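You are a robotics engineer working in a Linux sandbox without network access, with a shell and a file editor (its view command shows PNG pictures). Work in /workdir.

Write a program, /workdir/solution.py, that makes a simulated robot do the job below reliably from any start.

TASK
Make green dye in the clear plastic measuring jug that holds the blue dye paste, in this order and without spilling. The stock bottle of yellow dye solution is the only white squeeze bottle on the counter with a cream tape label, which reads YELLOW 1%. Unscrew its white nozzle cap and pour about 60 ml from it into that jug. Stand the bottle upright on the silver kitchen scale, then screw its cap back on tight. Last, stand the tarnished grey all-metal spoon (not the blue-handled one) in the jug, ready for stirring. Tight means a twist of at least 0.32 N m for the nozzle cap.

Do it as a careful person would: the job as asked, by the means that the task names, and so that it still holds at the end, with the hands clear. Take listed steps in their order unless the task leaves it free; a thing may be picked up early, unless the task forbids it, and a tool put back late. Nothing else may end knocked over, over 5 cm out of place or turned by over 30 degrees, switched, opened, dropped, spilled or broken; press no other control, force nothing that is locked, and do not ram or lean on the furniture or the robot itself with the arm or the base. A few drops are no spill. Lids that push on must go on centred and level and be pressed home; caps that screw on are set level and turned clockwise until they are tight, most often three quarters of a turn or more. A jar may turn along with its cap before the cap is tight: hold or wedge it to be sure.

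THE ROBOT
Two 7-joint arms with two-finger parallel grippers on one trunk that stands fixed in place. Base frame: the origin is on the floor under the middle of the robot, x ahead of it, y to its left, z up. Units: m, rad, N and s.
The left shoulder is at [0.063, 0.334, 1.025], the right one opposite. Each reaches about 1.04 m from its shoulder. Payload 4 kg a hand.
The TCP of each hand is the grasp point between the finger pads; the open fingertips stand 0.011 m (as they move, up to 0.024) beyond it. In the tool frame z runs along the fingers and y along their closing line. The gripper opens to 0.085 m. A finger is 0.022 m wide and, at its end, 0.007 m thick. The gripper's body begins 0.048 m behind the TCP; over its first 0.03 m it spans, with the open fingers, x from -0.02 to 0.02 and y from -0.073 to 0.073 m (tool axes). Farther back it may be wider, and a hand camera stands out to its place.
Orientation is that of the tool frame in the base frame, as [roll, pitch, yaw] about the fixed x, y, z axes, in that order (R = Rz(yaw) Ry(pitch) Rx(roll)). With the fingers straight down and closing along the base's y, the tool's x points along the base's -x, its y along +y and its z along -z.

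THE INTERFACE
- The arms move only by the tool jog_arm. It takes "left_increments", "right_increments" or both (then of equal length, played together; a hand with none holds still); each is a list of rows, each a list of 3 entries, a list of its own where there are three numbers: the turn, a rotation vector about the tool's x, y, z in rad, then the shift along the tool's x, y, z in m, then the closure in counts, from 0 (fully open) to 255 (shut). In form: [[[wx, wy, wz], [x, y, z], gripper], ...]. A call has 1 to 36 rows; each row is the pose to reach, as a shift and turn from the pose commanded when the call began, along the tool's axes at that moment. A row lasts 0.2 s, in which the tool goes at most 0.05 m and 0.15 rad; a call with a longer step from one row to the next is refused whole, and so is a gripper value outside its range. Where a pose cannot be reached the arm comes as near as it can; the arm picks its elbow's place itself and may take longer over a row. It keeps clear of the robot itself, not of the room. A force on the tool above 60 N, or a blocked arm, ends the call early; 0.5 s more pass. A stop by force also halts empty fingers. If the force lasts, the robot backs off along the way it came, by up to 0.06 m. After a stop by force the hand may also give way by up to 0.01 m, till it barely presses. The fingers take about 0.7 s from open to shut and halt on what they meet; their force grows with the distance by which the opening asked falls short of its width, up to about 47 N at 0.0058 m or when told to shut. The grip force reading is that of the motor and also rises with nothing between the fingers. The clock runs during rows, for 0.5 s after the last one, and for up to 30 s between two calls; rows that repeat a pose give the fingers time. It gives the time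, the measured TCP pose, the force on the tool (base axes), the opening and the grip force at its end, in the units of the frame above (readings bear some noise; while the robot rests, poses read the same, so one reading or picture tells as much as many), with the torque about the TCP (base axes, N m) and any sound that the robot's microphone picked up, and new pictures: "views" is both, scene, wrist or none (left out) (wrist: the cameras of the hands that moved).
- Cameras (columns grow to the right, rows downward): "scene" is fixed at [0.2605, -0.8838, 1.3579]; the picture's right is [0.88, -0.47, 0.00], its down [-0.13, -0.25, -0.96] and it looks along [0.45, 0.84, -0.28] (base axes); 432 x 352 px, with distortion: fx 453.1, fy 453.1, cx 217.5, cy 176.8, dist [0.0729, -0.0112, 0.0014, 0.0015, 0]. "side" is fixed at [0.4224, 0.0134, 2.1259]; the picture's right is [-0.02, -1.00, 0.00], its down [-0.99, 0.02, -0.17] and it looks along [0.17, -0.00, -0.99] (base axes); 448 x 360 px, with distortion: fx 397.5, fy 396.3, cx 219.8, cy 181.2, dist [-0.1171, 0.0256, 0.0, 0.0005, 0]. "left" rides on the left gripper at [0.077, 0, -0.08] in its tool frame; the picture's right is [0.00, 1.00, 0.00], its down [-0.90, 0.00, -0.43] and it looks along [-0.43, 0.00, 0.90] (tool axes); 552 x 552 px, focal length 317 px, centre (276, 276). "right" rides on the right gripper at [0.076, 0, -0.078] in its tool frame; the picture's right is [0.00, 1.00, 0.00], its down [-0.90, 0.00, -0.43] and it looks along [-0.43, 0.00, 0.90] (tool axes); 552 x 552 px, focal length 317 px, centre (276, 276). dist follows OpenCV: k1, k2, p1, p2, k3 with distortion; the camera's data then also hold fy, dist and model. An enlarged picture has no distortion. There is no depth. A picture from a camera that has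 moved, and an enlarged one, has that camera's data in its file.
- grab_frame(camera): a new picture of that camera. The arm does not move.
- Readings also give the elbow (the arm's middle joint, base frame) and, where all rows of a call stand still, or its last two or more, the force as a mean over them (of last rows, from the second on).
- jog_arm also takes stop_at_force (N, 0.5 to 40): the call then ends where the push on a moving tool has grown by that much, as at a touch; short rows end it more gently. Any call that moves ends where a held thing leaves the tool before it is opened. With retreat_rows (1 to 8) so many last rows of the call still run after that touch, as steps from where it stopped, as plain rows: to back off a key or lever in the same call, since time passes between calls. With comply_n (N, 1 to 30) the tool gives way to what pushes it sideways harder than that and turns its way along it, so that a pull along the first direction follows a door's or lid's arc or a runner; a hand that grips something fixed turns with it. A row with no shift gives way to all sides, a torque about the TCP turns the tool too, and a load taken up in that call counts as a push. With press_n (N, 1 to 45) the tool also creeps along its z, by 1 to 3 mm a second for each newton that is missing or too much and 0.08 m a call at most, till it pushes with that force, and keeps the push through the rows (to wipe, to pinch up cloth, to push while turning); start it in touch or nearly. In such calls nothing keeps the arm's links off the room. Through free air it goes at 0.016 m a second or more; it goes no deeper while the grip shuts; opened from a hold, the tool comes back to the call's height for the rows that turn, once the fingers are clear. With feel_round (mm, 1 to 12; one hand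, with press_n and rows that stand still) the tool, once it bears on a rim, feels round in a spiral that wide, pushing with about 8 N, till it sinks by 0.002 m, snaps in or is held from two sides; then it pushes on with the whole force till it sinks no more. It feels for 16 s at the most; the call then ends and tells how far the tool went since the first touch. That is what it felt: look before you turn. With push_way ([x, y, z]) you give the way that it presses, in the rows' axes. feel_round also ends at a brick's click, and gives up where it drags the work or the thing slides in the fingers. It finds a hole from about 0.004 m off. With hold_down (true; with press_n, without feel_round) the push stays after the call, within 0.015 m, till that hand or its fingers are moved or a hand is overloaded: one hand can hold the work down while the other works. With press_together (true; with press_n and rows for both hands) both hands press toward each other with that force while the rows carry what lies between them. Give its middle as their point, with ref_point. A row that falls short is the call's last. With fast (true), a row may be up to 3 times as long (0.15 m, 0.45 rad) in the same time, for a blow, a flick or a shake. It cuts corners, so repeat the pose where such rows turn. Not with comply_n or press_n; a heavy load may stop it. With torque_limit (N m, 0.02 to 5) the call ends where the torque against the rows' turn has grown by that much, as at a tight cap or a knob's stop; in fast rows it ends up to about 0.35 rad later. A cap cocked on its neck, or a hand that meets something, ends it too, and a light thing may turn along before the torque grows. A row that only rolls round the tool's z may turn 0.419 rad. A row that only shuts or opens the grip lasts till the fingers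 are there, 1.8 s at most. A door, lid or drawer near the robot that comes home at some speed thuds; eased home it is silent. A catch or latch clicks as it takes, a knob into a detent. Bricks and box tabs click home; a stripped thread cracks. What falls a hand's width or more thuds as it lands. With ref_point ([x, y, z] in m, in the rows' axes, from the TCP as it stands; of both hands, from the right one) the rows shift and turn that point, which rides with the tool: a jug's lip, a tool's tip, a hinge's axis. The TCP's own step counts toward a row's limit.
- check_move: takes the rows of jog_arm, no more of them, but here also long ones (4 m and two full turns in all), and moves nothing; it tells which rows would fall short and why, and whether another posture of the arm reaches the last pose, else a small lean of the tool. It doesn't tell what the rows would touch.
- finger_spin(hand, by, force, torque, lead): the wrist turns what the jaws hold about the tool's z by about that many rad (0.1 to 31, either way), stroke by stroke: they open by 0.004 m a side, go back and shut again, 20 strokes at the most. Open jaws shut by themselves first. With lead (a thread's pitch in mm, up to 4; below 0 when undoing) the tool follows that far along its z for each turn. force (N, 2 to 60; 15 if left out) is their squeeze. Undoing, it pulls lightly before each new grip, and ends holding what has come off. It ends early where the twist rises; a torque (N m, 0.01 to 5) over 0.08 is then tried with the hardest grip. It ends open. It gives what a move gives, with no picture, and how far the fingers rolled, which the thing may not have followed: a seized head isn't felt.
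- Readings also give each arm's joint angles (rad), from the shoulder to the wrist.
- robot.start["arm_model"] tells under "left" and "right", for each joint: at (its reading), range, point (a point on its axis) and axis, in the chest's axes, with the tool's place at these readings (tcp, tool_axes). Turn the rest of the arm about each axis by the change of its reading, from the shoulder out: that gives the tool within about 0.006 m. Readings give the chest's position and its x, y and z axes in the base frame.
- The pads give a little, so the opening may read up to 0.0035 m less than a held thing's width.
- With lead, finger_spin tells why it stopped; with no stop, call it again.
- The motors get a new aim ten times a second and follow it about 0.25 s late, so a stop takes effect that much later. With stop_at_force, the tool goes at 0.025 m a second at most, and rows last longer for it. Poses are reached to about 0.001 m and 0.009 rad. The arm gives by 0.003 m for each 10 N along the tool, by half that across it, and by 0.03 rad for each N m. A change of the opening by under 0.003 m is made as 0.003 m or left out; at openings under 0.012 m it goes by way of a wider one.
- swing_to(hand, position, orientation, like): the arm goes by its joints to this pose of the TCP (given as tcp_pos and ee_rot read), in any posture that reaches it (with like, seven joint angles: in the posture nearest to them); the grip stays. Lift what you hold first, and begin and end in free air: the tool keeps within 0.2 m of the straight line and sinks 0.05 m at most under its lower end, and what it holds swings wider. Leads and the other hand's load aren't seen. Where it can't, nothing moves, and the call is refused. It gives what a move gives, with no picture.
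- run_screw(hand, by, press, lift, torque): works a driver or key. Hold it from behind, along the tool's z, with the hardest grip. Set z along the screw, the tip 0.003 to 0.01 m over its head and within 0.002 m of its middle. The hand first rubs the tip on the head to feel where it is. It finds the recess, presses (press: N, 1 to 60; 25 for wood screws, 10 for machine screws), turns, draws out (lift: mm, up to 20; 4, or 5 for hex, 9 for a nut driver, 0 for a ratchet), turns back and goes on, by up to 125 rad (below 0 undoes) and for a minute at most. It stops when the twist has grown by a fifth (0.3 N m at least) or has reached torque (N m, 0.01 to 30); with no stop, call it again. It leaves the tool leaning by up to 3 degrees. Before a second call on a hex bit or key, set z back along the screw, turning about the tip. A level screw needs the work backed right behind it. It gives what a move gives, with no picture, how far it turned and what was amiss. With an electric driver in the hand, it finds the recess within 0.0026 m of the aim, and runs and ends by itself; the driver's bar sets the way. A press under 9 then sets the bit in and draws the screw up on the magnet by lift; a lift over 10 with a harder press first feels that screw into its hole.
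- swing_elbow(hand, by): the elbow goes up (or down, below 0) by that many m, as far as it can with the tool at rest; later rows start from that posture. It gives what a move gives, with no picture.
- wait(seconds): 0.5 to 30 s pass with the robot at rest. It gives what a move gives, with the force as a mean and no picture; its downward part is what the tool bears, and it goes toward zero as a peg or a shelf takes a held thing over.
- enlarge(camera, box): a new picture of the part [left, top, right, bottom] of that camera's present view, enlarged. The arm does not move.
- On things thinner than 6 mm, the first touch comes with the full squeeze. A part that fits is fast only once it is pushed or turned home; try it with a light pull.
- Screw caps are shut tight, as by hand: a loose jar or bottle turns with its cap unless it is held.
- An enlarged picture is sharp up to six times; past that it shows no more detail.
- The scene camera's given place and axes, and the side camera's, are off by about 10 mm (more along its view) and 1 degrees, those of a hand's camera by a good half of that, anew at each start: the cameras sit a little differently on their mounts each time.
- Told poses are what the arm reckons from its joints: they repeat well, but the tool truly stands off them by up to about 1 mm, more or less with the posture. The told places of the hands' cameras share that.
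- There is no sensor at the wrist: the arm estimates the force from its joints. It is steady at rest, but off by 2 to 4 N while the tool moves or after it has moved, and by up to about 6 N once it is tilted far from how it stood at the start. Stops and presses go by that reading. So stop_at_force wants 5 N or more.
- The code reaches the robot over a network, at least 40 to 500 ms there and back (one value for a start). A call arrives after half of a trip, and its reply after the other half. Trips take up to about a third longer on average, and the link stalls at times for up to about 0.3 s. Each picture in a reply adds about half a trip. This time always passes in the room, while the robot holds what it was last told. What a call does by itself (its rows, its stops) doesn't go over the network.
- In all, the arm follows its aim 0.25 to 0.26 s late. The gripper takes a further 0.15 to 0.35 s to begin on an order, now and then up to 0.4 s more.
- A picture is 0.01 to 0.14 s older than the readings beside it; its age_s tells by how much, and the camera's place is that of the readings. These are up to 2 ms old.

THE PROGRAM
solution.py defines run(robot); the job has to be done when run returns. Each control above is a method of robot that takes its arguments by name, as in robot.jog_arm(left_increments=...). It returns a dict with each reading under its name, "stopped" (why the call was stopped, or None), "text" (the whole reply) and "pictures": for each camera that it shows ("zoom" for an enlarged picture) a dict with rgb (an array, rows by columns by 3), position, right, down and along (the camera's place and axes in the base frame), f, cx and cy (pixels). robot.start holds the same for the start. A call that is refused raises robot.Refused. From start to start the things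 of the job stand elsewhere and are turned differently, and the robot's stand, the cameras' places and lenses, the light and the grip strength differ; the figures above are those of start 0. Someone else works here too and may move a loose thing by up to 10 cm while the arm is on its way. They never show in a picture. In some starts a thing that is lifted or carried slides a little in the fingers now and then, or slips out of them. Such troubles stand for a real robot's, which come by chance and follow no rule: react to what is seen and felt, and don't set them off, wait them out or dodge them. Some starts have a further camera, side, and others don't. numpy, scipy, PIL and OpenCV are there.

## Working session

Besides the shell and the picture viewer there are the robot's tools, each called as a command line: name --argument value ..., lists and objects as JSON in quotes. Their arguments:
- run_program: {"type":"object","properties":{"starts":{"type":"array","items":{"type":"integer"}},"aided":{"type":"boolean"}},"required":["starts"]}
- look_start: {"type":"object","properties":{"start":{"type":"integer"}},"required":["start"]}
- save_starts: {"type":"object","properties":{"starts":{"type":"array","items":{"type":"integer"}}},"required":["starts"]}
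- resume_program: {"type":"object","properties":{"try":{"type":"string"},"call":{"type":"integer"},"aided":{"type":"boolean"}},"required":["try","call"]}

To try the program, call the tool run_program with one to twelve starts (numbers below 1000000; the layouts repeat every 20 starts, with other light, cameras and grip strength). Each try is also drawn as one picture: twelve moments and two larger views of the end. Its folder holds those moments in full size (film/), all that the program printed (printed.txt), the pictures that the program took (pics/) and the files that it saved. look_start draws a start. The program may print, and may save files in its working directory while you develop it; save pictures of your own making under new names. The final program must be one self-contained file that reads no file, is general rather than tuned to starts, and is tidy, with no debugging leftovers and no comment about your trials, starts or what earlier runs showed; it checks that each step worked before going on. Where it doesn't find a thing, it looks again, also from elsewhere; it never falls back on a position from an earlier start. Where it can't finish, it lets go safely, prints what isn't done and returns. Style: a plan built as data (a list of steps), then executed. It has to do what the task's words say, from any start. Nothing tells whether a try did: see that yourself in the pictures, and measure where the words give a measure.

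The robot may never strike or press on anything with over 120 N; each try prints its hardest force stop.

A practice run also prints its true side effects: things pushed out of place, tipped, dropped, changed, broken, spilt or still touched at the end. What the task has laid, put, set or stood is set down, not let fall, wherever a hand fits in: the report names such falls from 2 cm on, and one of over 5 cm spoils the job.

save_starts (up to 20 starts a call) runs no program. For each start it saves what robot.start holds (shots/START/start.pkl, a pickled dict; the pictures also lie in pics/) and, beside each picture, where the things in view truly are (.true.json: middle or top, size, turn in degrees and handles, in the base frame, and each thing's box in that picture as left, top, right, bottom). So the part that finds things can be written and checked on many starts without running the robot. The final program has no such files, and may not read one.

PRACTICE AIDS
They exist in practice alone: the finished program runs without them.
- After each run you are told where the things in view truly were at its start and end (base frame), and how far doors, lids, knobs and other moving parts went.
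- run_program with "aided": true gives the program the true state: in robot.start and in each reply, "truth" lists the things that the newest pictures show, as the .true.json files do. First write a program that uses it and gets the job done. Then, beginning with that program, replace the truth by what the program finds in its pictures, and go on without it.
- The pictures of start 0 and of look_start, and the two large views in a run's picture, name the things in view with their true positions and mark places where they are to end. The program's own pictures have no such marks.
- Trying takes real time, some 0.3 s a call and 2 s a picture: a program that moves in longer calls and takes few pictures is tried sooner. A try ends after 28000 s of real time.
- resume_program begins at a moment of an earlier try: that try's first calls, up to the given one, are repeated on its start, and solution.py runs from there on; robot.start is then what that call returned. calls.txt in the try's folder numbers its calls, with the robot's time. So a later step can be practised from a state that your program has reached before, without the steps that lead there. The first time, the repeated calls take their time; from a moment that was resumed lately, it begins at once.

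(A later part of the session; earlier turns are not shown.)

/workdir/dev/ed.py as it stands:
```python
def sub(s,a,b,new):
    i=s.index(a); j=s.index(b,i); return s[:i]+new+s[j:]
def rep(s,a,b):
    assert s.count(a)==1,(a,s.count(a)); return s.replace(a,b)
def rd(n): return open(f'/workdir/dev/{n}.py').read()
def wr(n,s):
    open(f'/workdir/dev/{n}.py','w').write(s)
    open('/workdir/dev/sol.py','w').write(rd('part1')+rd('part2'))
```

```bash
cd /workdir/dev; python build.py; cp final.py /workdir/solution.py; cat part2.py | sed -n 1,420p
```

```text
unused local is_scale shots
1441 lines

# ---------------------------------------------------------------- the arms

OPEN, SHUT = 0, 255
WRIST_DOWN = [0, 0.2, 0, 1.6, 0, 0.9, 0]        # postures to start the search for joint angles from
WRIST_UP = [0.8, 0.6, 0, 1.8, -0.5, -0.8, 0.3]
WIDTHS = {"bottle": (0.044, 0.056), "cap": (0.033, 0.042), "spoon": (0.005, 0.022)}


class Arm:
    """One arm: its readings, the pose it was last told, what it holds, and its kinematics."""

    def __init__(self, robot, hand, both):
        self.robot, self.hand, self.both = robot, hand, both
        self.mount, self.grip = np.eye(4), OPEN
        self.load, self.held = None, None       # the name of what it holds, and its frame in the tool's
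        self.sight_error = 0.0                  # how much too high the camera sees that thing
        self.read(robot.start)
        self.aimed = self.at
        model = robot.start["arm_model"][hand]
        chest = pose(robot.start["chest position"], np.transpose(robot.start["chest axes"]))
        self.zero, self.limits = np.array(model["at"]), np.transpose(model["range"])
        self.points, self.axes = place(chest, model["point"]), np.array(model["axis"]) @ chest[:3, :3].T
        self.tool = chest @ pose(model["tcp"], Rotation.from_matrix(np.transpose(model["tool_axes"])).as_matrix())
        self.shoulder = self.points[1]

    def read(self, reply):
        def value(name):
            return np.array(reply[f"{self.hand}_{name}"])
        if f"{self.hand}_tcp_pos" in reply:
            self.at = pose(value("tcp_pos"), Rotation.from_euler("xyz", value("ee_rot")).as_matrix())
            self.width, self.squeeze, self.torque = value("grip_width"), value("finger_force"), value("ft_torque")
            self.joints = value("joint angles")

    def call(self, control, goal=None, **arguments):
        """Calls the robot, takes in both arms' readings, and notices a thing that has slipped."""
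        reply = getattr(self.robot, control)(**arguments)
        if goal is not None:
            self.aimed = goal
        for arm in self.both:
            arm.read(reply)
            if reply.get("stopped"):
                arm.aimed = arm.at
        report(reply.get("stopped") and f"  {self.hand} stopped: {reply['stopped']}")
        for arm in self.both:
            if arm.load and not arm.grips(*WIDTHS[arm.load]):
                raise arm.slip()
        return reply

    def grips(self, least, most):
        return least < self.width < most and self.squeeze > 15

    def slip(self):
        thing, self.load = self.load, None
        return Slipped(thing)

    def chain(self, joints):
        """The tool's pose at these joint angles, and a point and the direction of each joint's axis."""
        moved, lines = np.eye(4), []
        for point, axis, change in zip(self.points, self.axes, joints - self.zero):
            lines.append((place(moved, point), moved[:3, :3] @ axis))
            spin = cv2.Rodrigues(axis * change)[0]
            moved = moved @ pose(point - spin @ point, spin)
        return moved @ self.tool, *np.transpose(lines, (1, 0, 2))

    def posture(self, frame, seed):
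        """Joint angles that reach the frame with some room to spare, or None."""
        low, high = self.limits + [[0.05, 0.05, 0.05, 0.25, 0.05, 0.05, 0.05], [-0.05] * 7]
        joints = np.clip(np.array(seed, float), low, high)
        for _ in range(80):
            tool, points, axes = self.chain(joints)
            error = np.r_[frame[:3, 3] - tool[:3, 3], 0.3 * turn_between(tool, frame)]
            if np.linalg.norm(error) < 2e-4:
                return joints
            slope = np.c_[np.cross(axes, tool[:3, 3] - points), 0.3 * axes].T
            for _ in range(2):
                change = slope.T @ np.linalg.solve(slope @ slope.T + 1e-4 * np.eye(6), error)
                slope[:, ((joints <= low) & (change < 0)) | ((joints >= high) & (change > 0))] = 0
            joints = np.clip(joints + change * min(1, 0.3 / (abs(change).max() + 1e-9)), low, high)
        return None

    def play(self, frames, **limit):
        """Goes through the frames, a row each. Tells whether the given force or torque limit ended it."""
        for first in range(0, len(frames), 36):
            part = frames[first:first + 36]
            steps = [np.linalg.inv(self.aimed) @ frame for frame in part]
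            rows = [[Rotation.from_matrix(step[:3, :3]).as_rotvec().tolist(), step[:3, 3].tolist(), self.grip]
                    for step in steps]
            reply = self.call("jog_arm", part[-1], **{f"{self.hand}_increments": rows}, views="none", **limit)
            if reply["stopped"] and limit:
                return True
            if reply["stopped"]:
                raise self.slip() if self.load else Trouble(reply["stopped"])
        return False

    def go(self, *goals, step=0.035, spin=0.13, **limit):
        """Goes to each goal in a straight line."""
        frames, start = [], self.aimed
        for goal in goals:
            shift, rotation = goal[:3, 3] - start[:3, 3], turn_between(start, goal)
            count = max(1, math.ceil(np.linalg.norm(shift) / step), math.ceil(np.linalg.norm(rotation) / spin))
            frames += [pose(start[:3, 3] + shift * k / count, turn(rotation * k / count) @ start[:3, :3])
                       for k in range(1, count + 1)]
            start = goal
        return self.play(frames, **limit)

    def travel(self, *goals, **pace):
        """Goes through free air, and makes sure of arriving."""
        for _ in range(3):
            self.go(*goals, **pace)
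            if apart(self.at, goals[-1]) < 0.003 and np.linalg.norm(turn_between(self.at, goals[-1])) < 0.02:
                return
            report(f"  {self.hand} missed by {apart(self.at, goals[-1]):.4f} {np.linalg.norm(turn_between(self.at, goals[-1])):.3f}")
            self.aimed, goals = self.at, goals[-1:]
        raise Trouble(f"the {self.hand} hand cannot reach {goals[-1][:3, 3].round(2)}")

    def swing(self, frame, seed=WRIST_DOWN, splits=2):
        """Goes by the joints, in the posture nearest to the seed, in halves if need be. Tells whether it got there."""
        joints = self.posture(frame, seed)
        if joints is None:
            return False
        try:
            return not self.call("swing_to", frame, hand=self.hand, position=frame[:3, 3].tolist(),
                                 orientation=roll_pitch_yaw(frame), like=joints.tolist())["stopped"]
        except self.robot.Refused as refusal:
            report(f"  {self.hand} swing refused {refusal}")
            between = (self.joints + joints) / 2
            halfway = pose((self.at[:3, 3] + frame[:3, 3]) / 2 + UP * 0.04, self.chain(between)[0][:3, :3])
            return splits > 0 and self.swing(halfway, between, splits - 1) and self.swing(frame, joints, splits - 1)

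    def reach(self, frame, seed=WRIST_DOWN):
        """Goes to a far pose in free air, by the joints if it can."""
        if not self.swing(frame, seed):
            self.travel(frame)

    def grasp(self, thing, held):
        self.grip, self.load, self.held = SHUT, thing, held
        self.play([self.aimed])

    def release(self, grip):
        self.grip, self.load = grip, None
        self.play([self.aimed])

    def thing(self):
        """The frame of what it holds."""
        return self.at @ self.held

    def carrying(self, frame):
        """The tool's pose that puts what it holds at this frame."""
        return frame @ np.linalg.inv(self.held)

    def rest(self, seconds):
        self.call("wait", seconds=seconds)

    def look(self, hide_fingers=True):
        picture = self.call("grab_frame", camera=self.hand)["pictures"][self.hand]
        return Shot(picture, self.hand, self.mount, hide_fingers)


class Job:
    """The two arms and what is known of the things."""

    def __init__(self, robot):
        arms = []
        arms += [Arm(robot, hand, arms) for hand in ("left", "right")]
        self.left, self.right = arms
        self.arms = {"left": self.left, "right": self.right}
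        self.places = {}                # each thing's frame where it last stood or lay
        self.uncapped_at = None         # where the bottle stood when its cap came off
        self.bottle_in_view = None      # the gripped, standing bottle in the left camera's frame
        self.bottle_outline = HELD_BOTTLE
        self.screwed = THREAD           # how far the cap is turned onto the neck
        self.full = None                # the ml in the bottle before pouring
        self.poured = 0.0

    def search(self, kind, centre, reach=0.16):
        """Looks for a thing from one place after another."""
        shots = []
        for hand, *view in kind.views:
            if self.arms[hand].swing(vantage(centre + UP * kind.height, *view)):
                shots.append(self.arms[hand].look())
                if self.found(kind, shots, around(centre, reach), 8):
                    return
        raise Trouble(f"the {kind.name} was not found")

    def found(self, kind, shots, area, count):
        frame = kind.among(shots, area, count)
        if frame is not None:
            self.places[kind.name] = spout_turned(shots, frame) if kind is JUG_KIND else frame
            report(f"  {kind.name} at {frame[:2, 3].round(4)} {math.degrees(bearing(self.places[kind.name][:3, 0])):.0f}")
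        return frame is not None

    def still_there(self, kind, shot, leniency=0.0):
        """Refines a thing's place from a new picture. False if it has gone."""
        frame = kind.near(shot, self.places[kind.name], leniency)
        if frame is not None:
            self.places[kind.name] = frame
        return frame is not None

    def watch(self, kind):
        """Brings the right camera to bear on the jug or the scale."""
        self.right.reach(vantage(self.places[kind.name][:3, 3] + UP * kind.height, *kind.views[0][1:]))

    def moved(self, kind):
        """Looks at the watched thing again; if it has been moved, finds it and says so."""
        shot, before = self.right.look(), self.places[kind.name]
        if not self.still_there(kind, shot) and not self.found(kind, [shot], around(before[:3, 3], 0.14), 4):
            self.search(kind, before[:3, 3])
        return apart(before, self.places[kind.name]) > 0.004


# ---------------------------------------------------------------- survey

SURVEY = [    # hand, target, azimuth, dip, distance, roll
    ("right", (0.68, -0.22, 0.94), 72, 52, 0.43, 0),
    ("right", (0.68, -0.22, 0.94), 40, 52, 0.45, -45),
    ("left", (0.68, -0.08, 0.94), -15, 45, 0.48, 0),
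    ("left", (0.68, -0.08, 0.94), -35, 72, 0.38, 0),
    ("left", (0.68, -0.10, 0.94), -85, 50, 0.45, 0),
    ("left", (0.68, -0.08, 0.94), -55, 52, 0.45, 45),
    ("left", (0.62, 0.40, 0.90), -25, 68, 0.40, 0),
    ("right", (0.68, -0.22, 0.94), -35, 65, 0.40, 0),
    ("right", (0.68, -0.22, 0.94), 0, 45, 0.48, 0),
    ("right", (0.68, -0.26, 0.94), 25, 70, 0.38, 0),
]
# where the cameras are aimed first, for a thing that the survey has missed
ZONES = {BOTTLE_KIND: (0.70, -0.16), JUG_KIND: (0.62, -0.02), SCALE_KIND: (0.70, -0.35), SPOON_KIND: (0.62, 0.40)}


def survey(job):
    shots = [job.arms[hand].look() for hand, *view in SURVEY if job.arms[hand].swing(vantage(*view))]
    mounts, agreeing = calibrate(shots)
    report(f"  {len(shots)} views, {agreeing} features, mounts {[(m[:3, 3] * 1000).round(1) for m in mounts.values()]}")
    if agreeing < 60:
        raise Trouble("the hand cameras could not be calibrated")
    for hand, mount in mounts.items():
        job.arms[hand].mount = mount
    for kind, centre in ZONES.items():
        if not job.found(kind, shots, WORK_AREA, 16 if kind is BOTTLE_KIND else 6):
            job.search(kind, np.r_[centre, COUNTER], 0.35)


# ---------------------------------------------------------------- the bottle in the left hand

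BOTTLE_IN_HAND = pose([-GRIP_HEIGHT, 0, 0.003], [[0, 0, 1], [0, -1, 0], [1, 0, 0]])     # its x runs along the fingers
CARRY_HEIGHT = COUNTER + 0.15       # of the bottle's foot, well over the jug's rim


def upright(foot, azimuth):
    return pose(foot, turn(UP * azimuth))


def around_bottle(foot, azimuth, back=0.0):
    return upright(foot - heading(azimuth) * back, azimuth) @ np.linalg.inv(BOTTLE_IN_HAND)


def jug_outline(jug):
    """Points round the jug's rim, spout and handle."""
    rim = [heading(angle) * (JUG_RADIUS + 0.002) for angle in np.arange(36) * math.pi / 18]
    return place(jug, rim + [[0.067, 0, 0], [-0.075, 0, 0], [-0.092, 0.01, 0], [-0.092, -0.01, 0]])


def free_azimuth(job, foot, liked):
    """The way from which the level left hand can get round a bottle here with most room."""
    jug = jug_outline(job.places["jug"])
    scale = place(job.places["scale"], SCALE(None)[0][0]) if foot[2] < COUNTER + 0.01 else np.zeros((1, 3))

    def room(azimuth, points, behind, half_width):
        back, side = -(points - foot) @ heading(azimuth), abs((points - foot) @ heading(azimuth + math.pi / 2))
        beside = (back > behind[0]) & (back < behind[-1])
        return np.min(side - np.interp(back, behind, half_width), where=beside, initial=0.03)

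    def merit(azimuth):
        hand = room(azimuth, jug, [-0.04, -0.02, 0.01, 0.045, 0.22, 0.45], [0.035, 0.054, 0.057, 0.074, 0.074, 0.055])
        return min(hand, 0.015 + room(azimuth, scale, [0.08, 0.27], [0.02, 0.02])) - 0.015 * abs(azimuth - liked)

    for azimuth in sorted(np.radians(np.arange(-75, 46, 2.5)), key=merit, reverse=True):
        high = np.r_[foot[:2], CARRY_HEIGHT]
        ends = around_bottle(foot, azimuth), around_bottle(high, azimuth), around_bottle(high, azimuth, 0.10)
        if merit(azimuth) > -0.015 and all(job.left.posture(end, WRIST_UP) is not None for end in ends):
            report(f"  approach {math.degrees(azimuth):.1f} merit {merit(azimuth):.3f}")
            return azimuth
    raise Trouble("the left hand has no room round the bottle")


def note_held_bottle(job, seen):
    left, grip = job.left, pose(UP * GRIP_HEIGHT)
    change = np.linalg.inv(left.at @ BOTTLE_IN_HAND @ grip) @ seen @ grip
    report(f"  held bottle {(change[:3, 3] * 1000).round(1)} {np.degrees(turn_between(np.eye(4), change)).round(1)}")
    swung = turn_between(np.eye(4), change) * [0, 1, 0]      # the flat pads let it swing one way only
    left.held = BOTTLE_IN_HAND @ grip @ pose(change[:3, 3] - UP * left.sight_error, turn(swung)) @ np.linalg.inv(grip)


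def study_bottle(job):
    """Looks at the gripped bottle while it stands, to learn its marks and the camera's error in height."""
    left = job.left
    shot, height = left.look(hide_fingers=False), job.places["bottle"][2, 3]
    seen, part = fit_at([shot], HELD_BOTTLE, at_height(left.thing(), height), UP * GRIP_HEIGHT,
                        [0.0015, 0.001, 0.001, 0.008, 0.012, 0], 3.0)
    report(f"  standing bottle {part:.2f}")
    left.sight_error = seen[2, 3] - height
    note_held_bottle(job, seen)
    job.bottle_in_view, job.bottle_outline = np.linalg.inv(shot.pose) @ seen, with_marks(shot, seen)


def see_held_bottle(job):
    """Measures how the lifted bottle sits in the left hand. Gives the picture and the bottle as seen in it."""
    left = job.left
    for _ in range(2):
        shot = left.look(hide_fingers=False)
        seen = bottle_between_fingers(shot, job.bottle_outline, left.thing(), left.at @ BOTTLE_IN_HAND)
        if seen is not None:
            note_held_bottle(job, seen)
            if slide(job) < 0.02:
                return shot, seen
    raise left.slip()


def slide(job):
    """How far the bottle has slid down in the fingers."""
    return np.linalg.inv(job.left.held)[2, 3] - GRIP_HEIGHT


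def close_on_bottle(job, azimuth):
    left, foot = job.left, job.places["bottle"][:3, 3]
    job.places["bottle"] = upright(foot, azimuth)
    left.go(around_bottle(foot, azimuth), step=0.012)
    left.grasp("bottle", BOTTLE_IN_HAND)
    study_bottle(job)


def withdraw_left(job, distance):
    """Takes the open hand back from the bottle and up, the way it came."""
    back = backed(job.left.aimed, distance)
    job.left.go(back, at_height(back, max(back[2, 3], CARRY_HEIGHT + GRIP_HEIGHT + 0.02)), step=0.025)
    job.left.aimed = job.left.at


def take_bottle(job):
    left, kind = job.left, BOTTLE_KIND if job.screwed > 0 else OPEN_BOTTLE_KIND
    for attempt in range(4):
        foot = job.places["bottle"][:3, 3]
        azimuth = free_azimuth(job, foot, radians(-10))
        job.watch(SCALE_KIND)
        left.reach(around_bottle(np.r_[foot[:2], CARRY_HEIGHT], azimuth, 0.10), WRIST_UP)
        for back in (0.10, 0.05):
            left.travel(around_bottle(job.places["bottle"][:3, 3], azimuth, back), step=0.015 + back / 6)
            if not job.still_there(kind, left.look(), 0.07 * attempt):
                break
        else:
            close_on_bottle(job, azimuth)
            return
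        withdraw_left(job, 0.10 - back)
        job.search(kind, foot)
    raise Trouble("the bottle could not be gripped")


def carry_bottle(job, goal):
    """Lifts the bottle and takes it across till it hangs over the goal, checking the hold after each leg."""
    left = job.left
    for stage in (upright(left.thing()[:3, 3], bearing(left.thing()[:3, 0])), goal):
        left.travel(left.carrying(at_height(stage, CARRY_HEIGHT)), step=0.02, spin=0.08)
        see_held_bottle(job)


def put_bottle_back(job):
    """Stands the bottle where it last stood, by touch, however it hangs in the fingers, and lets go."""
    left = job.left
    home = job.places["bottle"] @ np.linalg.inv(BOTTLE_IN_HAND)
    left.load = None
    if left.grips(0.025, 0.056) and apart(left.at, home) > 0.008:
        if apart(at_height(left.at, 0), at_height(home, 0)) > 0.015:
            high = at_height(left.aimed, COUNTER + 0.32)
            left.go(high, pose(high[:3, 3], home[:3, :3]), step=0.02, spin=0.08)
            job.watch(SCALE_KIND)
            left.travel(at_height(home, CARRY_HEIGHT + GRIP_HEIGHT), step=0.02)
        left.go(home, step=0.005, stop_at_force=10)
    left.release(OPEN)
    withdraw_left(job, 0.09)


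# ---------------------------------------------------------------- the cap in the right hand

CAP_DIP = radians(60)
CAP_IN_HAND = 0.0123        # the cap's top lies this far beyond the TCP
CAP_RELEASE = 90
LEAD = 0.0039               # rise of the cap in a turn
THREAD = radians(450)       # its turn from loose to tight
TIGHT = 0.6                 # N m, well over the 0.32 asked, as the arm only estimates it


def around_cap(top, azimuth):
    axes = aim(azimuth, CAP_DIP)
    return pose(top - CAP_IN_HAND * axes[:, 2], axes)


def stroke_span(job):
    """Azimuths between which the right hand can swing round the held bottle's cap, or None."""
    top = place(job.left.thing(), UP * CAP_SEAT)
    middle = bearing(top - job.right.shoulder)
    for half in np.radians([48, 40, 30]):
        span = (middle - half, middle + half)
        ends = [backed(around_cap(top + UP * 0.03, azimuth), back) for azimuth in span for back in (0, 0.08)]
        if all(job.right.posture(end, WRIST_DOWN) is not None for end in ends):
            return span
    return None


def stroke(job, seat, angle, lead, pace=radians(6.5), **limit):
    """Turns the right hand about the upright line through the cap."""
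    count = math.ceil(abs(angle) / pace)
    return job.right.play([shifted(turned(job.right.aimed, UP * part, seat), UP * lead * part / math.tau)
                           for part in np.arange(1, count + 1) * angle / count], **limit)


def see_held_cap(job):
    """Measures how the cap sits in the right hand. Gives the picture."""
    right = job.right
    for doubt in (1.0, 2.5):
        shot = right.look(hide_fingers=False)
```

```bash
cd /workdir/dev; sed -n 420,900p part2.py
```

```text
        shot = right.look(hide_fingers=False)
        spread = np.multiply([0.002, 0.002, 0.002, 0.05, 0.05, 0], doubt)
        seen, part = fit([shot], CAP_FROM_ABOVE, right.thing(), spread, 4.0 * doubt ** 0.5, 0.01)
        report(f"  held cap {((np.linalg.inv(right.thing()) @ seen)[:3, 3] * 1000).round(1)} {np.degrees(turn_between(right.thing(), seen)).round(1)} {part:.2f}")
        if part > 0.55:
            right.held = np.linalg.inv(right.at) @ seen @ pose(-UP * right.sight_error)
            break
    return shot


def gauge_cap(job):
    """Looks at the cap, gripped at a known height, and so learns the camera's error in height."""
    right = job.right
    height, right.sight_error = right.thing()[2, 3], 0.0
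    see_held_cap(job)
    right.sight_error = right.thing()[2, 3] - height
    right.held = right.held @ pose(-UP * right.sight_error)


def grip_cap(job, seat, azimuth):
    top = seat + UP * LEAD * np.clip(THREAD - job.screwed, 0, THREAD + 1) / math.tau
    job.right.go(around_cap(top, azimuth), step=0.012)
    job.right.grasp("cap", np.linalg.inv(around_cap(top, azimuth)) @ upright(top, azimuth))


def leave_cap(job):
    """Lets go of the cap and takes the right hand up and away."""
    job.right.release(CAP_RELEASE)
    lifted = shifted(job.right.aimed, UP * 0.025)
    job.right.travel(lifted, backed(lifted, 0.09), step=0.02)


def cap_lifts_off(job):
    """Pulls gently: a cap that is still on lifts the bottle and the left hand with it."""
    left, right = job.left, job.right
    gauge_cap(job)
    before, height = right.aimed, left.at[2, 3]
    right.go(shifted(before, UP * 0.007), step=0.002)
    report(f"  pull lifts the left hand by {(left.at[2, 3] - height) * 1000:.1f}")
    if left.at[2, 3] - height < 0.001:
        return True
    right.go(before, step=0.003)
    return False


def bring_within_reach(job):
    """Draws the bottle nearer until the right hand can work its cap. Gives the span of the strokes."""
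    left = job.left
    for _ in range(4):
        span = stroke_span(job)
        if span:
            return span
        nearer = backed(left.aimed, 0.03)
        left.travel(shifted(left.aimed, UP * 0.004), shifted(nearer, UP * 0.004), nearer, step=0.008)
        job.places["bottle"] = nearer @ BOTTLE_IN_HAND
        study_bottle(job)
    raise Trouble("the right hand cannot reach the cap")


def unscrew_cap(job):
    right, (first, last) = job.right, bring_within_reach(job)
    seat = place(job.left.thing(), UP * CAP_SEAT)
    right.reach(backed(around_cap(seat + UP * 0.03, first), 0.08))
    right.grip = CAP_RELEASE
    right.travel(around_cap(seat + UP * 0.03, first), step=0.02)
    seen, part = fit([right.look()], CAP_FROM_ABOVE, pose(seat), [0.002, 0.002, 0, 0, 0, 0], 3.0, 0.01)
    report(f"  cap from above {((seen[:3, 3] - seat) * 1000).round(1)} {part:.2f}")
    if part > 0.4:
        seat = (seat + seen[:3, 3]) / 2
    while job.screwed > -2 * math.tau:
        grip_cap(job, seat, first)
        stroke(job, seat, last - first, LEAD)
        job.screwed -= last - first
        if job.screwed < 0 and cap_lifts_off(job):
            job.screwed, job.uncapped_at = 0.0, job.places["bottle"]
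            lifted = shifted(right.aimed, UP * 0.018)
            right.travel(lifted, backed(lifted, 0.08), step=0.012)
            study_bottle(job)
            return
        right.release(CAP_RELEASE)
        stroke(job, seat, first - last, 0, pace=radians(8))
    raise Trouble("the cap does not come off")


def see_cap_gap(job):
    shot = job.left.look(hide_fingers=False)
    return cap_gap(shot, shot.pose @ job.bottle_in_view)


def find_cap_again(job):
    leave_cap(job)
    if job.left.load != "bottle" or see_cap_gap(job) is None:
        raise Trouble("the cap has fallen")


# ---------------------------------------------------------------- pouring

DOSE = 60.0
LIP = np.array([0, -NECK_RADIUS, NECK_TOP])
POUR_PATH = np.array([    # tilt in degrees, then the lip's place beside and over the middle of the jug's rim
    [0, 0.085, 0.182], [15, 0.070, 0.165], [30, 0.055, 0.132], [45, 0.041, 0.094], [60, 0.027, 0.059],
    [72, 0.015, 0.040], [80, 0.011, 0.031], [90, 0.010, 0.024]])


def pouring(job, tilt):
    """The left tool's pose for this tilt, from the jug's left side, with the lower finger outside the rim.
    A bottle that has slid down in the fingers is held that much higher."""
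    beside, over = (np.interp(math.degrees(tilt), POUR_PATH[:, 0], POUR_PATH[:, k]) for k in (1, 2))
    axes, over = turn([tilt, 0, 0]), over + max(0.0, slide(job))
    return job.left.carrying(pose(job.places["jug"][:3, 3] + [-0.010, beside, JUG_HEIGHT + over] - axes @ LIP, axes))


def tip(job, start, end, pace):
    count = math.ceil(abs(end - start) / pace) + 1
    return [pouring(job, tilt) for tilt in np.linspace(start, end, count)[1:]]


def contents(job, least, most):
    """The ml in the bottle, held upright and still; None if the level does not show."""
    for _ in range(2):
        job.left.rest(2.0)
        volume = seen_volume(*see_held_bottle(job), least, most)
        if volume is not None:
            return volume
    return None


def pour_once(job, start, keep, lag):
    """Tips the bottle till it keeps so many ml, and rights it. Gives the tilt it reached."""
    left = job.left
    dry, final = tilt_that_keeps(start) - radians(12), tilt_that_keeps(keep) + lag
    left.play(tip(job, 0, dry, radians(4)))
    for _ in range(3):
        see_held_bottle(job)
        if not job.moved(JUG_KIND):
            break
        left.travel(shifted(left.aimed, UP * 0.07), shifted(pouring(job, dry), UP * 0.07), step=0.015)
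        left.travel(pouring(job, dry), step=0.015)
    left.go(pouring(job, dry), step=0.005, spin=0.03)
    left.play(tip(job, dry, final, radians(1.2)) + [pouring(job, final)] * 18)
    reached = lean(left.thing())
    report(f"  tilt {math.degrees(final):.2f} reached {math.degrees(reached):.2f}")
    left.play(tip(job, final, dry, radians(3)) + [pouring(job, dry)] * 4 + tip(job, dry, 0, radians(4)))
    return reached


def pour_dose(job):
    left = job.left
    job.watch(SCALE_KIND)
    carry_bottle(job, pouring(job, 0) @ left.held)
    if slide(job) > 0.012:
        raise left.slip()
    job.watch(JUG_KIND)
    if job.moved(JUG_KIND):
        carry_bottle(job, pouring(job, 0) @ left.held)
    left.travel(pouring(job, 0), step=0.02)
    job.full = job.full or contents(job, 100, 210)
    if job.full is None:
        raise Trouble("the level in the bottle cannot be seen")
    now, lag = job.full, POUR_LAG
    for _ in range(3):
        reached = pour_once(job, now, job.full - DOSE, lag)
        now = contents(job, job.full - DOSE - 20, now + 4)
        if now is None:
            print("the label hides the new level, so the dose goes by the tilt")
            job.poured = DOSE
            return
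        job.poured = job.full - now
        print(f"the bottle held {job.full:.0f} ml and now holds {now:.0f} ml")
        lag = min(reached - tilt_that_keeps(now), lag + radians(2))
        report(f"  full {job.full:.1f} now {now:.1f} poured {job.poured:.1f} lag {math.degrees(lag):.2f}")
        if job.poured > DOSE - 7:
            return
    raise Trouble(f"only {job.poured:.0f} ml came out")


# ---------------------------------------------------------------- on the scale

def pan_middle(job):
    return place(job.places["scale"], [-0.008, 0, SCALE_HEIGHT])


def stand_on_scale(job):
    left = job.left
    job.watch(SCALE_KIND)
    job.moved(SCALE_KIND)
    for _ in range(4):
        goal = upright(pan_middle(job), free_azimuth(job, pan_middle(job), radians(-40)))
        carry_bottle(job, goal)
        if not job.moved(SCALE_KIND):
            break
    left.go(left.carrying(shifted(goal, UP * 0.016)), step=0.015, spin=0.04)
    see_held_bottle(job)
    left.go(left.carrying(shifted(goal, UP * 0.004)), step=0.004, spin=0.04)
    touched = left.go(shifted(left.aimed, -UP * 0.028), step=0.0015, stop_at_force=5)
    report(f"  touched {touched} at {(left.thing()[2, 3] - goal[2, 3]) * 1000:.1f} mm")
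    if not touched:
        raise left.slip()
    left.release(40)
    job.places["bottle"] = goal
    left.rest(1.5)
    stood = bottle_between_fingers(left.look(hide_fingers=False), job.bottle_outline, goal, goal)
    report(stood is not None and f"  stands {stood[:3, 3].round(4)} lean {math.degrees(lean(stood)):.1f}")
    if stood is None or lean(stood) > radians(5) or abs(stood[2, 3] - goal[2, 3]) > 0.006:
        raise Slipped("bottle")
    job.places["bottle"] = at_height(stood, goal[2, 3])
    close_on_bottle(job, bearing(goal[:3, 0]))


def set_cap_on_neck(job, azimuth):
    """Sees the cap and the neck in one picture, and lowers the cap on level. Gives the cap's seat."""
    left, right = job.left, job.right

    def over_neck(height):
        return right.carrying(upright(seat + UP * height, azimuth))

    seat = place(left.thing(), UP * CAP_SEAT)
    right.reach(backed(over_neck(0.03), 0.08))
    for _ in range(3):
        right.travel(shifted(over_neck(0.045), -0.046 * heading(azimuth)), step=0.015)
        neck, part = fit([see_held_cap(job)], OPEN_NECK, left.thing(), [0.003, 0.003, 0, 0, 0, 0], 4.0, 0.003)
        report(f"  neck {((place(neck, UP * CAP_SEAT) - seat) * 1000).round(1)} {part:.2f}")
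        if part > 0.4:
            seat = place(neck, UP * CAP_SEAT)
        right.travel(over_neck(0.045), over_neck(0.016), step=0.01)
        miss = (right.aimed[:3, 3] - right.at[:3, 3]) * [1, 1, 0]
        right.go(shifted(over_neck(0.0030), miss), step=0.002)
        report(f"  miss {(miss * 1000).round(1)} held up {((right.at - right.aimed)[:3, 3] * 1000).round(1)}")
        stroke(job, seat, -radians(45), LEAD)
        gap = see_cap_gap(job)
        report(f"  held up {((right.at - right.aimed)[:3, 3] * 1000).round(1)}")
        if gap is not None and gap < 0.0085:
            job.screwed = radians(45)
            return seat
        stroke(job, seat, radians(45), LEAD)
        right.travel(over_neck(0.045), step=0.01)
    raise Trouble("the cap does not go onto the neck")


def twist(job):
    """The torque between the hands, from both arms' readings."""
    return (job.right.torque[2] - job.left.torque[2]) / 2


def tightening_stroke(job, seat, end):
    """Turns the cap clockwise up to this azimuth. Tells whether it has come up firmly against its seat."""
    right = job.right
    start, slack = bearing(right.aimed[:3, 2]), twist(job)
    pace = radians(6.5 if job.screwed + start - end < THREAD - radians(40) else 3)
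    stopped = stroke(job, seat, end - start, LEAD, pace, torque_limit=TIGHT)
    job.screwed += start - bearing(right.at[:3, 2])
    report(f"  turned {math.degrees(job.screwed):.0f} twist {twist(job) - slack:.2f} slack {slack:.2f}")
    if stopped:
        return stroke(job, seat, -radians(12), 0, radians(1.5), torque_limit=TIGHT)
    return job.screwed > THREAD + radians(45) and twist(job) - slack > 0.45     # the bottle turns in the left hand


def cap_is_down(job):
    """Tells a cap that is home from one that has jammed on its way."""
    gap = see_cap_gap(job)
    if job.screwed > THREAD - radians(40):
        return gap is None or gap < 0.003
    return gap is not None and gap < 0.0015


def screw_cap_on(job):
    right, (first, last) = job.right, bring_within_reach(job)
    seat = set_cap_on_neck(job, last)
    for _ in range(math.ceil((THREAD + math.tau) / (last - first)) + 1):
        if tightening_stroke(job, seat, first) and cap_is_down(job):
            leave_cap(job)
            return
        right.release(CAP_RELEASE)
        stroke(job, seat, last - bearing(right.aimed[:3, 2]), 0, pace=radians(8))
        grip_cap(job, seat + UP * 0.0005, last)
    raise Trouble("the cap does not come tight")


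def let_go_of_bottle(job):
    left = job.left
    job.watch(SCALE_KIND)
    left.release(OPEN)
    left.travel(backed(left.aimed, 0.06), step=0.015)
    standing = job.still_there(BOTTLE_KIND, left.look(), 0.1)
    left.travel(shifted(backed(left.aimed, 0.02), UP * 0.16))
    if not standing:
        raise Trouble("the bottle is not seen standing on the scale")


# ---------------------------------------------------------------- the spoon

SPOON_GRIP = np.array([-0.038, 0, 0.0240])      # the TCP in the spoon's frame: on the handle, tips on the counter
SPOON_TIP = np.array([0.094, 0, 0.002])
SPOON_IN_HAND = np.linalg.inv(pose(SPOON_GRIP, aim(math.pi, math.pi / 2)))
SPOON_LEAN, SPOON_AZIMUTH = radians(31), radians(-75)
SPOON_RELEASE = 150


def over_spoon(job, height):
    return shifted(job.places["spoon"] @ np.linalg.inv(SPOON_IN_HAND), UP * height)


def clear_of_spoon(job):
    return drawn_in(over_spoon(job, 0.0))


def see_held_spoon(job):
    """Looks with both cameras at how the spoon sits in the left hand, and takes note of a clear change."""
    left, grip = job.left, np.array([SPOON_GRIP[0], 0, 0.005])
    shots, spread = [left.look(hide_fingers=False), job.right.look()], np.array([0.004, 0.001, 0.001, 0.05, 0.06, 0.02])
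    fits = [fit_at(shots, SPOON, left.thing(), grip, spread * doubt, 4.0 * doubt ** 0.5) for doubt in (1.0, 2.5)]
    seen, part = max(fits, key=lambda pair: pair[1])
    report(f"  held spoon {((place(np.linalg.inv(left.at @ SPOON_IN_HAND) @ seen, grip) - grip) * 1000).round(1)} {np.degrees(turn_between(np.eye(4), np.linalg.inv(left.at @ SPOON_IN_HAND) @ seen)).round(1)} {fits[0][1]:.2f} {fits[1][1]:.2f} width {left.width}")
    if part > max(0.4, share(shots, SPOON, left.thing()) + 0.18):
        left.held = np.linalg.inv(left.at) @ seen


def find_spoon_again(job):
    left = job.left
    left.load = None
    if left.grips(0.001, 0.03) and apart(left.at, over_spoon(job, 0.0)) > 0.015:
        left.go(drawn_in(left.aimed))
        left.reach(clear_of_spoon(job))
        left.travel(over_spoon(job, 0.10))
        left.go(over_spoon(job, 0.0), step=0.004, stop_at_force=5)
    left.release(SPOON_RELEASE)
    left.go(backed(left.aimed, 0.09), drawn_in(backed(left.aimed, 0.09)))
    job.search(SPOON_KIND, job.places["spoon"][:3, 3], 0.25)


def take_spoon(job):
    left = job.left
    for attempt in range(4):
        left.reach(clear_of_spoon(job))
        left.grip = 110
        for height in (0.10, 0.03):
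            left.travel(over_spoon(job, height))
            if not job.still_there(SPOON_KIND, left.look(hide_fingers=False), 0.05 + 0.07 * attempt):
                break
        else:
            left.grip = SPOON_RELEASE
            left.go(over_spoon(job, 0.012), step=0.006)
            left.go(over_spoon(job, -0.0013), step=0.003)
            left.grasp("spoon", SPOON_IN_HAND)
            left.go(over_spoon(job, 0.02), step=0.005)
            left.travel(over_spoon(job, 0.10), clear_of_spoon(job), step=0.025)
            return
        find_spoon_again(job)
    raise Trouble("the spoon could not be picked up")


def spoon_in_jug(job, height, tilt=SPOON_LEAN):
    """The spoon's frame, leaning away from the hand, with its tip this high over the counter."""
    axes = aim(SPOON_AZIMUTH, tilt) @ SPOON_IN_HAND[:3, :3]
    tip_place = job.places["jug"][:3, 3] - heading(SPOON_AZIMUTH) * 0.027 + UP * height
    return pose(tip_place - axes @ SPOON_TIP, axes)


def stand_spoon(job):
    left = job.left
    job.watch(JUG_KIND)
    job.moved(JUG_KIND)
    left.reach(shifted(left.carrying(spoon_in_jug(job, JUG_HEIGHT + 0.05)), -0.13 * heading(SPOON_AZIMUTH)))
    for _ in range(4):
        left.travel(left.carrying(spoon_in_jug(job, JUG_HEIGHT + 0.04)), step=0.025)
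        if not job.moved(JUG_KIND):
            break
    for height, step in ((0.06, 0.015), (0.015, 0.01), (0.005, 0.002)):
        see_held_spoon(job)
        left.go(left.carrying(spoon_in_jug(job, height)), step=step, spin=0.04)
    left.release(SPOON_RELEASE)
    left.travel(backed(left.aimed, 0.10), step=0.015)
    frame, part = fit([left.look(hide_fingers=False), job.right.look()], SPOON, spoon_in_jug(job, 0.004, radians(38)),
                      [0.006, 0.008, 0.006, 0.15, 0.06, 0.10], 5.0, 0.003)
    report(f"  spoon stands {place(frame, SPOON_TIP).round(3)} {frame[:3, 0].round(2)} {part:.2f}")
    if part < 0.3:
        raise Trouble("the spoon is not seen standing in the jug")


# ---------------------------------------------------------------- letting go

def clear_hands(job):
    """Takes each hand up and to its own side. A hand that could not set its load down keeps it."""
    for arm, side in ((job.left, (0.10, 1.0)), (job.right, (-1.0, -0.25))):
        if not arm.grips(0.001, 0.07):
            arm.release(OPEN)
        high = drawn_in(arm.aimed)
        arm.go(at_height(arm.aimed, max(arm.aimed[2, 3], COUNTER + 0.22)),
               shifted(high, [0, np.clip(high[1, 3], *side) - high[1, 3], 0]))


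def free_right_from_bottle(job):
    right = job.right
    if "bottle" in job.places and apart(right.at, shifted(job.places["bottle"], UP * CAP_SEAT)) < 0.03:
        leave_cap(job)


def free_left(job):
    left = job.left
    if left.load == "spoon":
        find_spoon_again(job)
    elif left.grips(0.025, 0.056) or left.at[2, 3] < COUNTER + 0.15 and abs(left.at[2, 2]) < 0.3:
        put_bottle_back(job)


def lay_cap_down(job):
    """Sets a cap that is still in the hand on the scale, or on the bottle's old place if the scale is taken."""
    right = job.right
    if right.load == "cap":
        spot = job.uncapped_at if job.places["bottle"][2, 3] > COUNTER + 0.01 else pose(pan_middle(job))
        goal = right.carrying(shifted(spot, UP * CAP_HEIGHT))
        job.left.reach(pose([0.42, 0.35, COUNTER + 0.35], aim(0, math.pi / 2)))
        right.reach(backed(goal, 0.22))
        right.travel(backed(goal, 0.02), step=0.02)
        right.go(goal, step=0.003, stop_at_force=8)
        right.release(CAP_RELEASE)
        right.travel(backed(right.aimed, 0.22), step=0.02)


# ---------------------------------------------------------------- the plan

PLAN = [
    ("find the bottle, jug, scale and spoon", survey),
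    ("take hold of the stock bottle", take_bottle),
    ("unscrew its cap", unscrew_cap),
    ("pour 60 ml into the jug", pour_dose),
    ("stand the bottle on the scale", stand_on_scale),
    ("screw its cap on tight", screw_cap_on),
    ("let go of the bottle", let_go_of_bottle),
    ("pick up the grey spoon", take_spoon),
    ("stand the spoon in the jug", stand_spoon),
    ("take the hands clear", clear_hands),
]
AFTER_A_SLIP = {
    "bottle": [("set the bottle down", put_bottle_back), ("take hold of the stock bottle", take_bottle)],
    "cap": [("look for the cap", find_cap_again), ("unscrew its cap", unscrew_cap)],
    "spoon": [("look for the spoon", find_spoon_again), ("pick up the grey spoon", take_spoon)],
}
GIVING_UP = [free_right_from_bottle, free_left, lay_cap_down, clear_hands]
MOST_SLIPS = 6


def give_up(job, robot):
    for step in GIVING_UP:
        try:
            step(job)
        except (Trouble, robot.Refused) as trouble:
            print(f"while letting go: {trouble}")


def run(robot):
    job, steps, slips = Job(robot), list(PLAN), 0
    while steps:
        what, step = steps[0]
        print(what)
        try:
            step(job)
            steps.pop(0)
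        except (Trouble, robot.Refused) as trouble:
            print(f"stopped: {trouble}")
            if not isinstance(trouble, Slipped) or slips == MOST_SLIPS:
                give_up(job, robot)
                print("not done: " + "; ".join(what for what, _ in steps))
                return
            slips, remedy = slips + 1, AFTER_A_SLIP[trouble.thing]
            steps = remedy + [entry for entry in steps if entry not in remedy]
    print(f"done, with about {job.poured:.0f} ml poured")
```

```bash
cd /workdir/dev; cat tr.py; python tr.py 023_start45 88 118; cat inject.py
```

```text
import sys; sys.path.insert(0,'/workdir/dev')
from lg import *
L=load(sys.argv[1])['log']; a,b=int(sys.argv[2]),int(sys.argv[3]); names=sys.argv[4:] or ['mixing jug','dye stock bottle','nozzle cap']
last={}
for i,(n,k,r) in enumerate(L):
    out=[]
    for nm in names:
        t=truth(r,nm)
        if t:
            v=(t.get('top') or t.get('centre'),t.get('yaw'),t.get('tilt'))
            if v!=last.get(nm) : out.append(f'{nm[:3]}{v}'); last[nm]=v
    if a<=i+1<=b:
        h='left' if (k.get('hand')=='left' or 'left_increments' in k or k.get('camera')=='left') else 'right'
        print(i+1,n[:5],h[0],round(r.get('clock',0)),*( [r[h+'_tcp_pos'],r[h+'_force'],r[h+'_grip_width']] if 'clock' in r else []),*out,(r.get('stopped') or '')[:150], r.get('sound') or '')
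88 jog_a l 235 [0.6403, 0.0813, 1.1204] [0.0, -1.8, 2.4] 0.0492 dye([0.641, 0.081, 1.115], 133.0, 0)  
89 wait r 237 [0.5575, -0.2079, 1.1394] [-0.7, -1.5, -0.3] 0.038 dye([0.641, 0.082, 1.114], 133.0, 0)  
90 grab_ l 0 dye([0.641, 0.081, 1.114], 133.0, 0)  
91 swing r 240 [0.5912, -0.3875, 1.1537] [-0.4, 0.9, 1.0] 0.038 noz([0.599, -0.384, 1.149], -155.0, 18)  
92 grab_ r 0 noz([0.599, -0.383, 1.149], -155.0, 18)  
93 swing r 243 [0.5913, -0.3871, 1.1533] [-0.5, 0.9, 1.2] 0.038  
94 grab_ r 0  
95 swing r 249 [0.5916, -0.2879, 1.1555] [-0.6, -1.9, 0.0] 0.038 dye([0.641, 0.082, 1.114], 133.0, 0) noz([0.6, -0.288, 1.15], -180.0, 13)  
96 grab_ r 0  
97 jog_a l 251 [0.6406, 0.0817, 1.1377] [-1.6, -2.1, 0.5] 0.0492 dye([0.642, 0.082, 1.132], 133.0, 0)  
98 grab_ l 0  
99 jog_a l 260 [0.7435, -0.3434, 1.1357] [4.3, 11.6, -1.3] 0.0492 dye([0.744, -0.344, 1.13], 91.0, 0) noz([0.599, -0.298, 1.15], 179.0, 13)  
100 jog_a l 261 [0.7429, -0.344, 1.1365] [4.3, 11.8, -0.5] 0.0492 dye([0.744, -0.345, 1.131], 90.0, 0) noz([0.599, -0.298, 1.151], 179.0, 13)  
101 jog_a l 262 [0.743, -0.3439, 1.1366] [5.7, 12.7, -0.8] 0.0492  
102 jog_a l 263 [0.7431, -0.3439, 1.1366] [5.6, 12.7, -0.8] 0.0492  
103 swing r 268 [0.5461, -0.4665, 1.1527] [-1.4, 0.0, 1.4] 0.0376 dye([0.74, -0.351, 1.131], 93.0, 0) noz([0.553, -0.463, 1.148], -152.0, 17)  
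104 jog_a l 271 [0.7742, -0.2073, 1.0542] [2.4, -2.6, 1.8] 0.0492 dye([0.775, -0.208, 1.049], 93.0, 0) noz([0.553, -0.462, 1.148], -152.0, 17)  
105 jog_a l 273 [0.7035, -0.2044, 1.1369] [-0.1, -0.6, 1.4] 0.0492 dye([0.705, -0.205, 1.132], 123.0, 1) noz([0.553, -0.463, 1.148], -152.0, 17)  
106 jog_a l 280 [0.7046, -0.2026, 0.9865] [1.3, -2.6, 4.4] 0.0492 dye([0.706, -0.203, 0.981], 123.0, 1) noz([0.553, -0.462, 1.148], -152.0, 17)  
107 jog_a l 281 [0.7047, -0.2026, 0.9865] [1.2, -2.5, 4.4] 0.0852 dye([0.708, -0.203, 0.981], 123.0, 0)  
108 jog_a l 284 [0.6159, -0.1872, 1.1567] [0.8, -1.4, 4.4] 0.0852 noz([0.553, -0.462, 1.149], -152.0, 17)  
109 swing l 292 [0.4198, 0.3499, 1.25] [-0.1, -2.4, -0.3] 0.0852  
110 swing r 297 [0.6187, -0.347, 1.1293] [-0.3, -1.3, 1.4] 0.0376 noz([0.625, -0.348, 1.123], 178.0, 1)  
111 jog_a r 300 [0.7236, -0.3483, 0.9593] [-0.9, 0.8, 1.9] 0.0376 noz([0.73, -0.349, 0.952], 178.0, 1)  
112 jog_a r 302 [0.7336, -0.349, 0.9429] [-2.7, 0.0, 3.0] 0.0376 noz([0.74, -0.35, 0.936], 178.0, 1)  
113 jog_a r 304 [0.7333, -0.3489, 0.9419] [-0.6, -0.4, 1.4] 0.0556 noz([0.74, -0.35, 0.935], 178.0, 0)  
114 jog_a r 307 [0.6184, -0.348, 1.129] [-1.0, -1.5, 0.7] 0.0556  
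115 jog_a l 308 [0.42, 0.3498, 1.25] [-1.9, -0.8, -1.2] 0.0852  
116 jog_a l 309 [0.42, 0.3498, 1.25] [-1.9, -0.9, -1.2] 0.0852  
117 jog_a r 310 [0.6186, -0.3476, 1.129] [-1.1, -1.4, 1.2] 0.0852  
118 jog_a r 312 [0.4794, -0.3476, 1.1799] [-1.8, -1.4, 1.3] 0.0852  
"""practice harness: stale beliefs and a dropped spoon"""
import sys,os; sys.path.insert(0,'/workdir/dev')
import numpy as np, sol, wrap
def run(robot):
    k=0
    while True:
        try: os.mkdir(f'/tmp/inject_{k}'); break
        except FileExistsError: k+=1
    rng=np.random.default_rng(k+100)
    def stale(name,ok,yaw=0):
        def step(job):
            f=job.places[name]
            for _ in range(1000):
                d=sol.heading(rng.uniform(0,6.283))*rng.uniform(0.05,0.10)
                if ok(job,f[:3,3]+d): break
            job.places[name]=sol.pose(f[:3,3]+d,sol.turn(sol.UP*rng.uniform(-yaw,yaw))@f[:3,:3])
            sol.report(f'  INJECT {k} {name} {d.round(3)}')
        return ('stale '+name,step)
    far=lambda job,p,n,r:np.linalg.norm((p-job.places[n][:3,3])[:2])>r
    def before(f,entry): sol.PLAN.insert([g for _,g in sol.PLAN].index(f),entry)
    before(sol.take_bottle,stale('bottle',lambda j,p:.57<p[0]<.8 and far(j,p,'jug',.13) and p[1]>j.places['scale'][1,3]+.12))
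    before(sol.pour_dose,stale('jug',lambda j,p:p[0]>.55,.4))
    before(sol.stand_on_scale,stale('scale',lambda j,p:.62<p[0]<.8,.3))
    before(sol.take_spoon,stale('spoon',lambda j,p:.53<p[0]<.72,.5))
    before(sol.stand_spoon,stale('jug',lambda j,p:p[0]>.55,.4))
    if k%2:
        real=sol.Arm.travel; done=[]
        def travel(self,*goals,**pace):
            if self.load=='spoon' and not done:
                done.append(1); self.go(sol.shifted(self.aimed,sol.UP*(0.0,0.03,0.08)[k//2%3]))
                self.robot.jog_arm(left_increments=[[[0,0,0],[0,0,0],150]],views='none')
                self.robot.jog_arm(left_increments=[[[0,0,0],[0,0,0],255]],views='none')
                sol.report('  INJECT spoon dropped')
            return real(self,*goals,**pace)
        sol.Arm.travel=travel
    wrap.PEEK=False
    wrap.run(robot,quiet=True)
```

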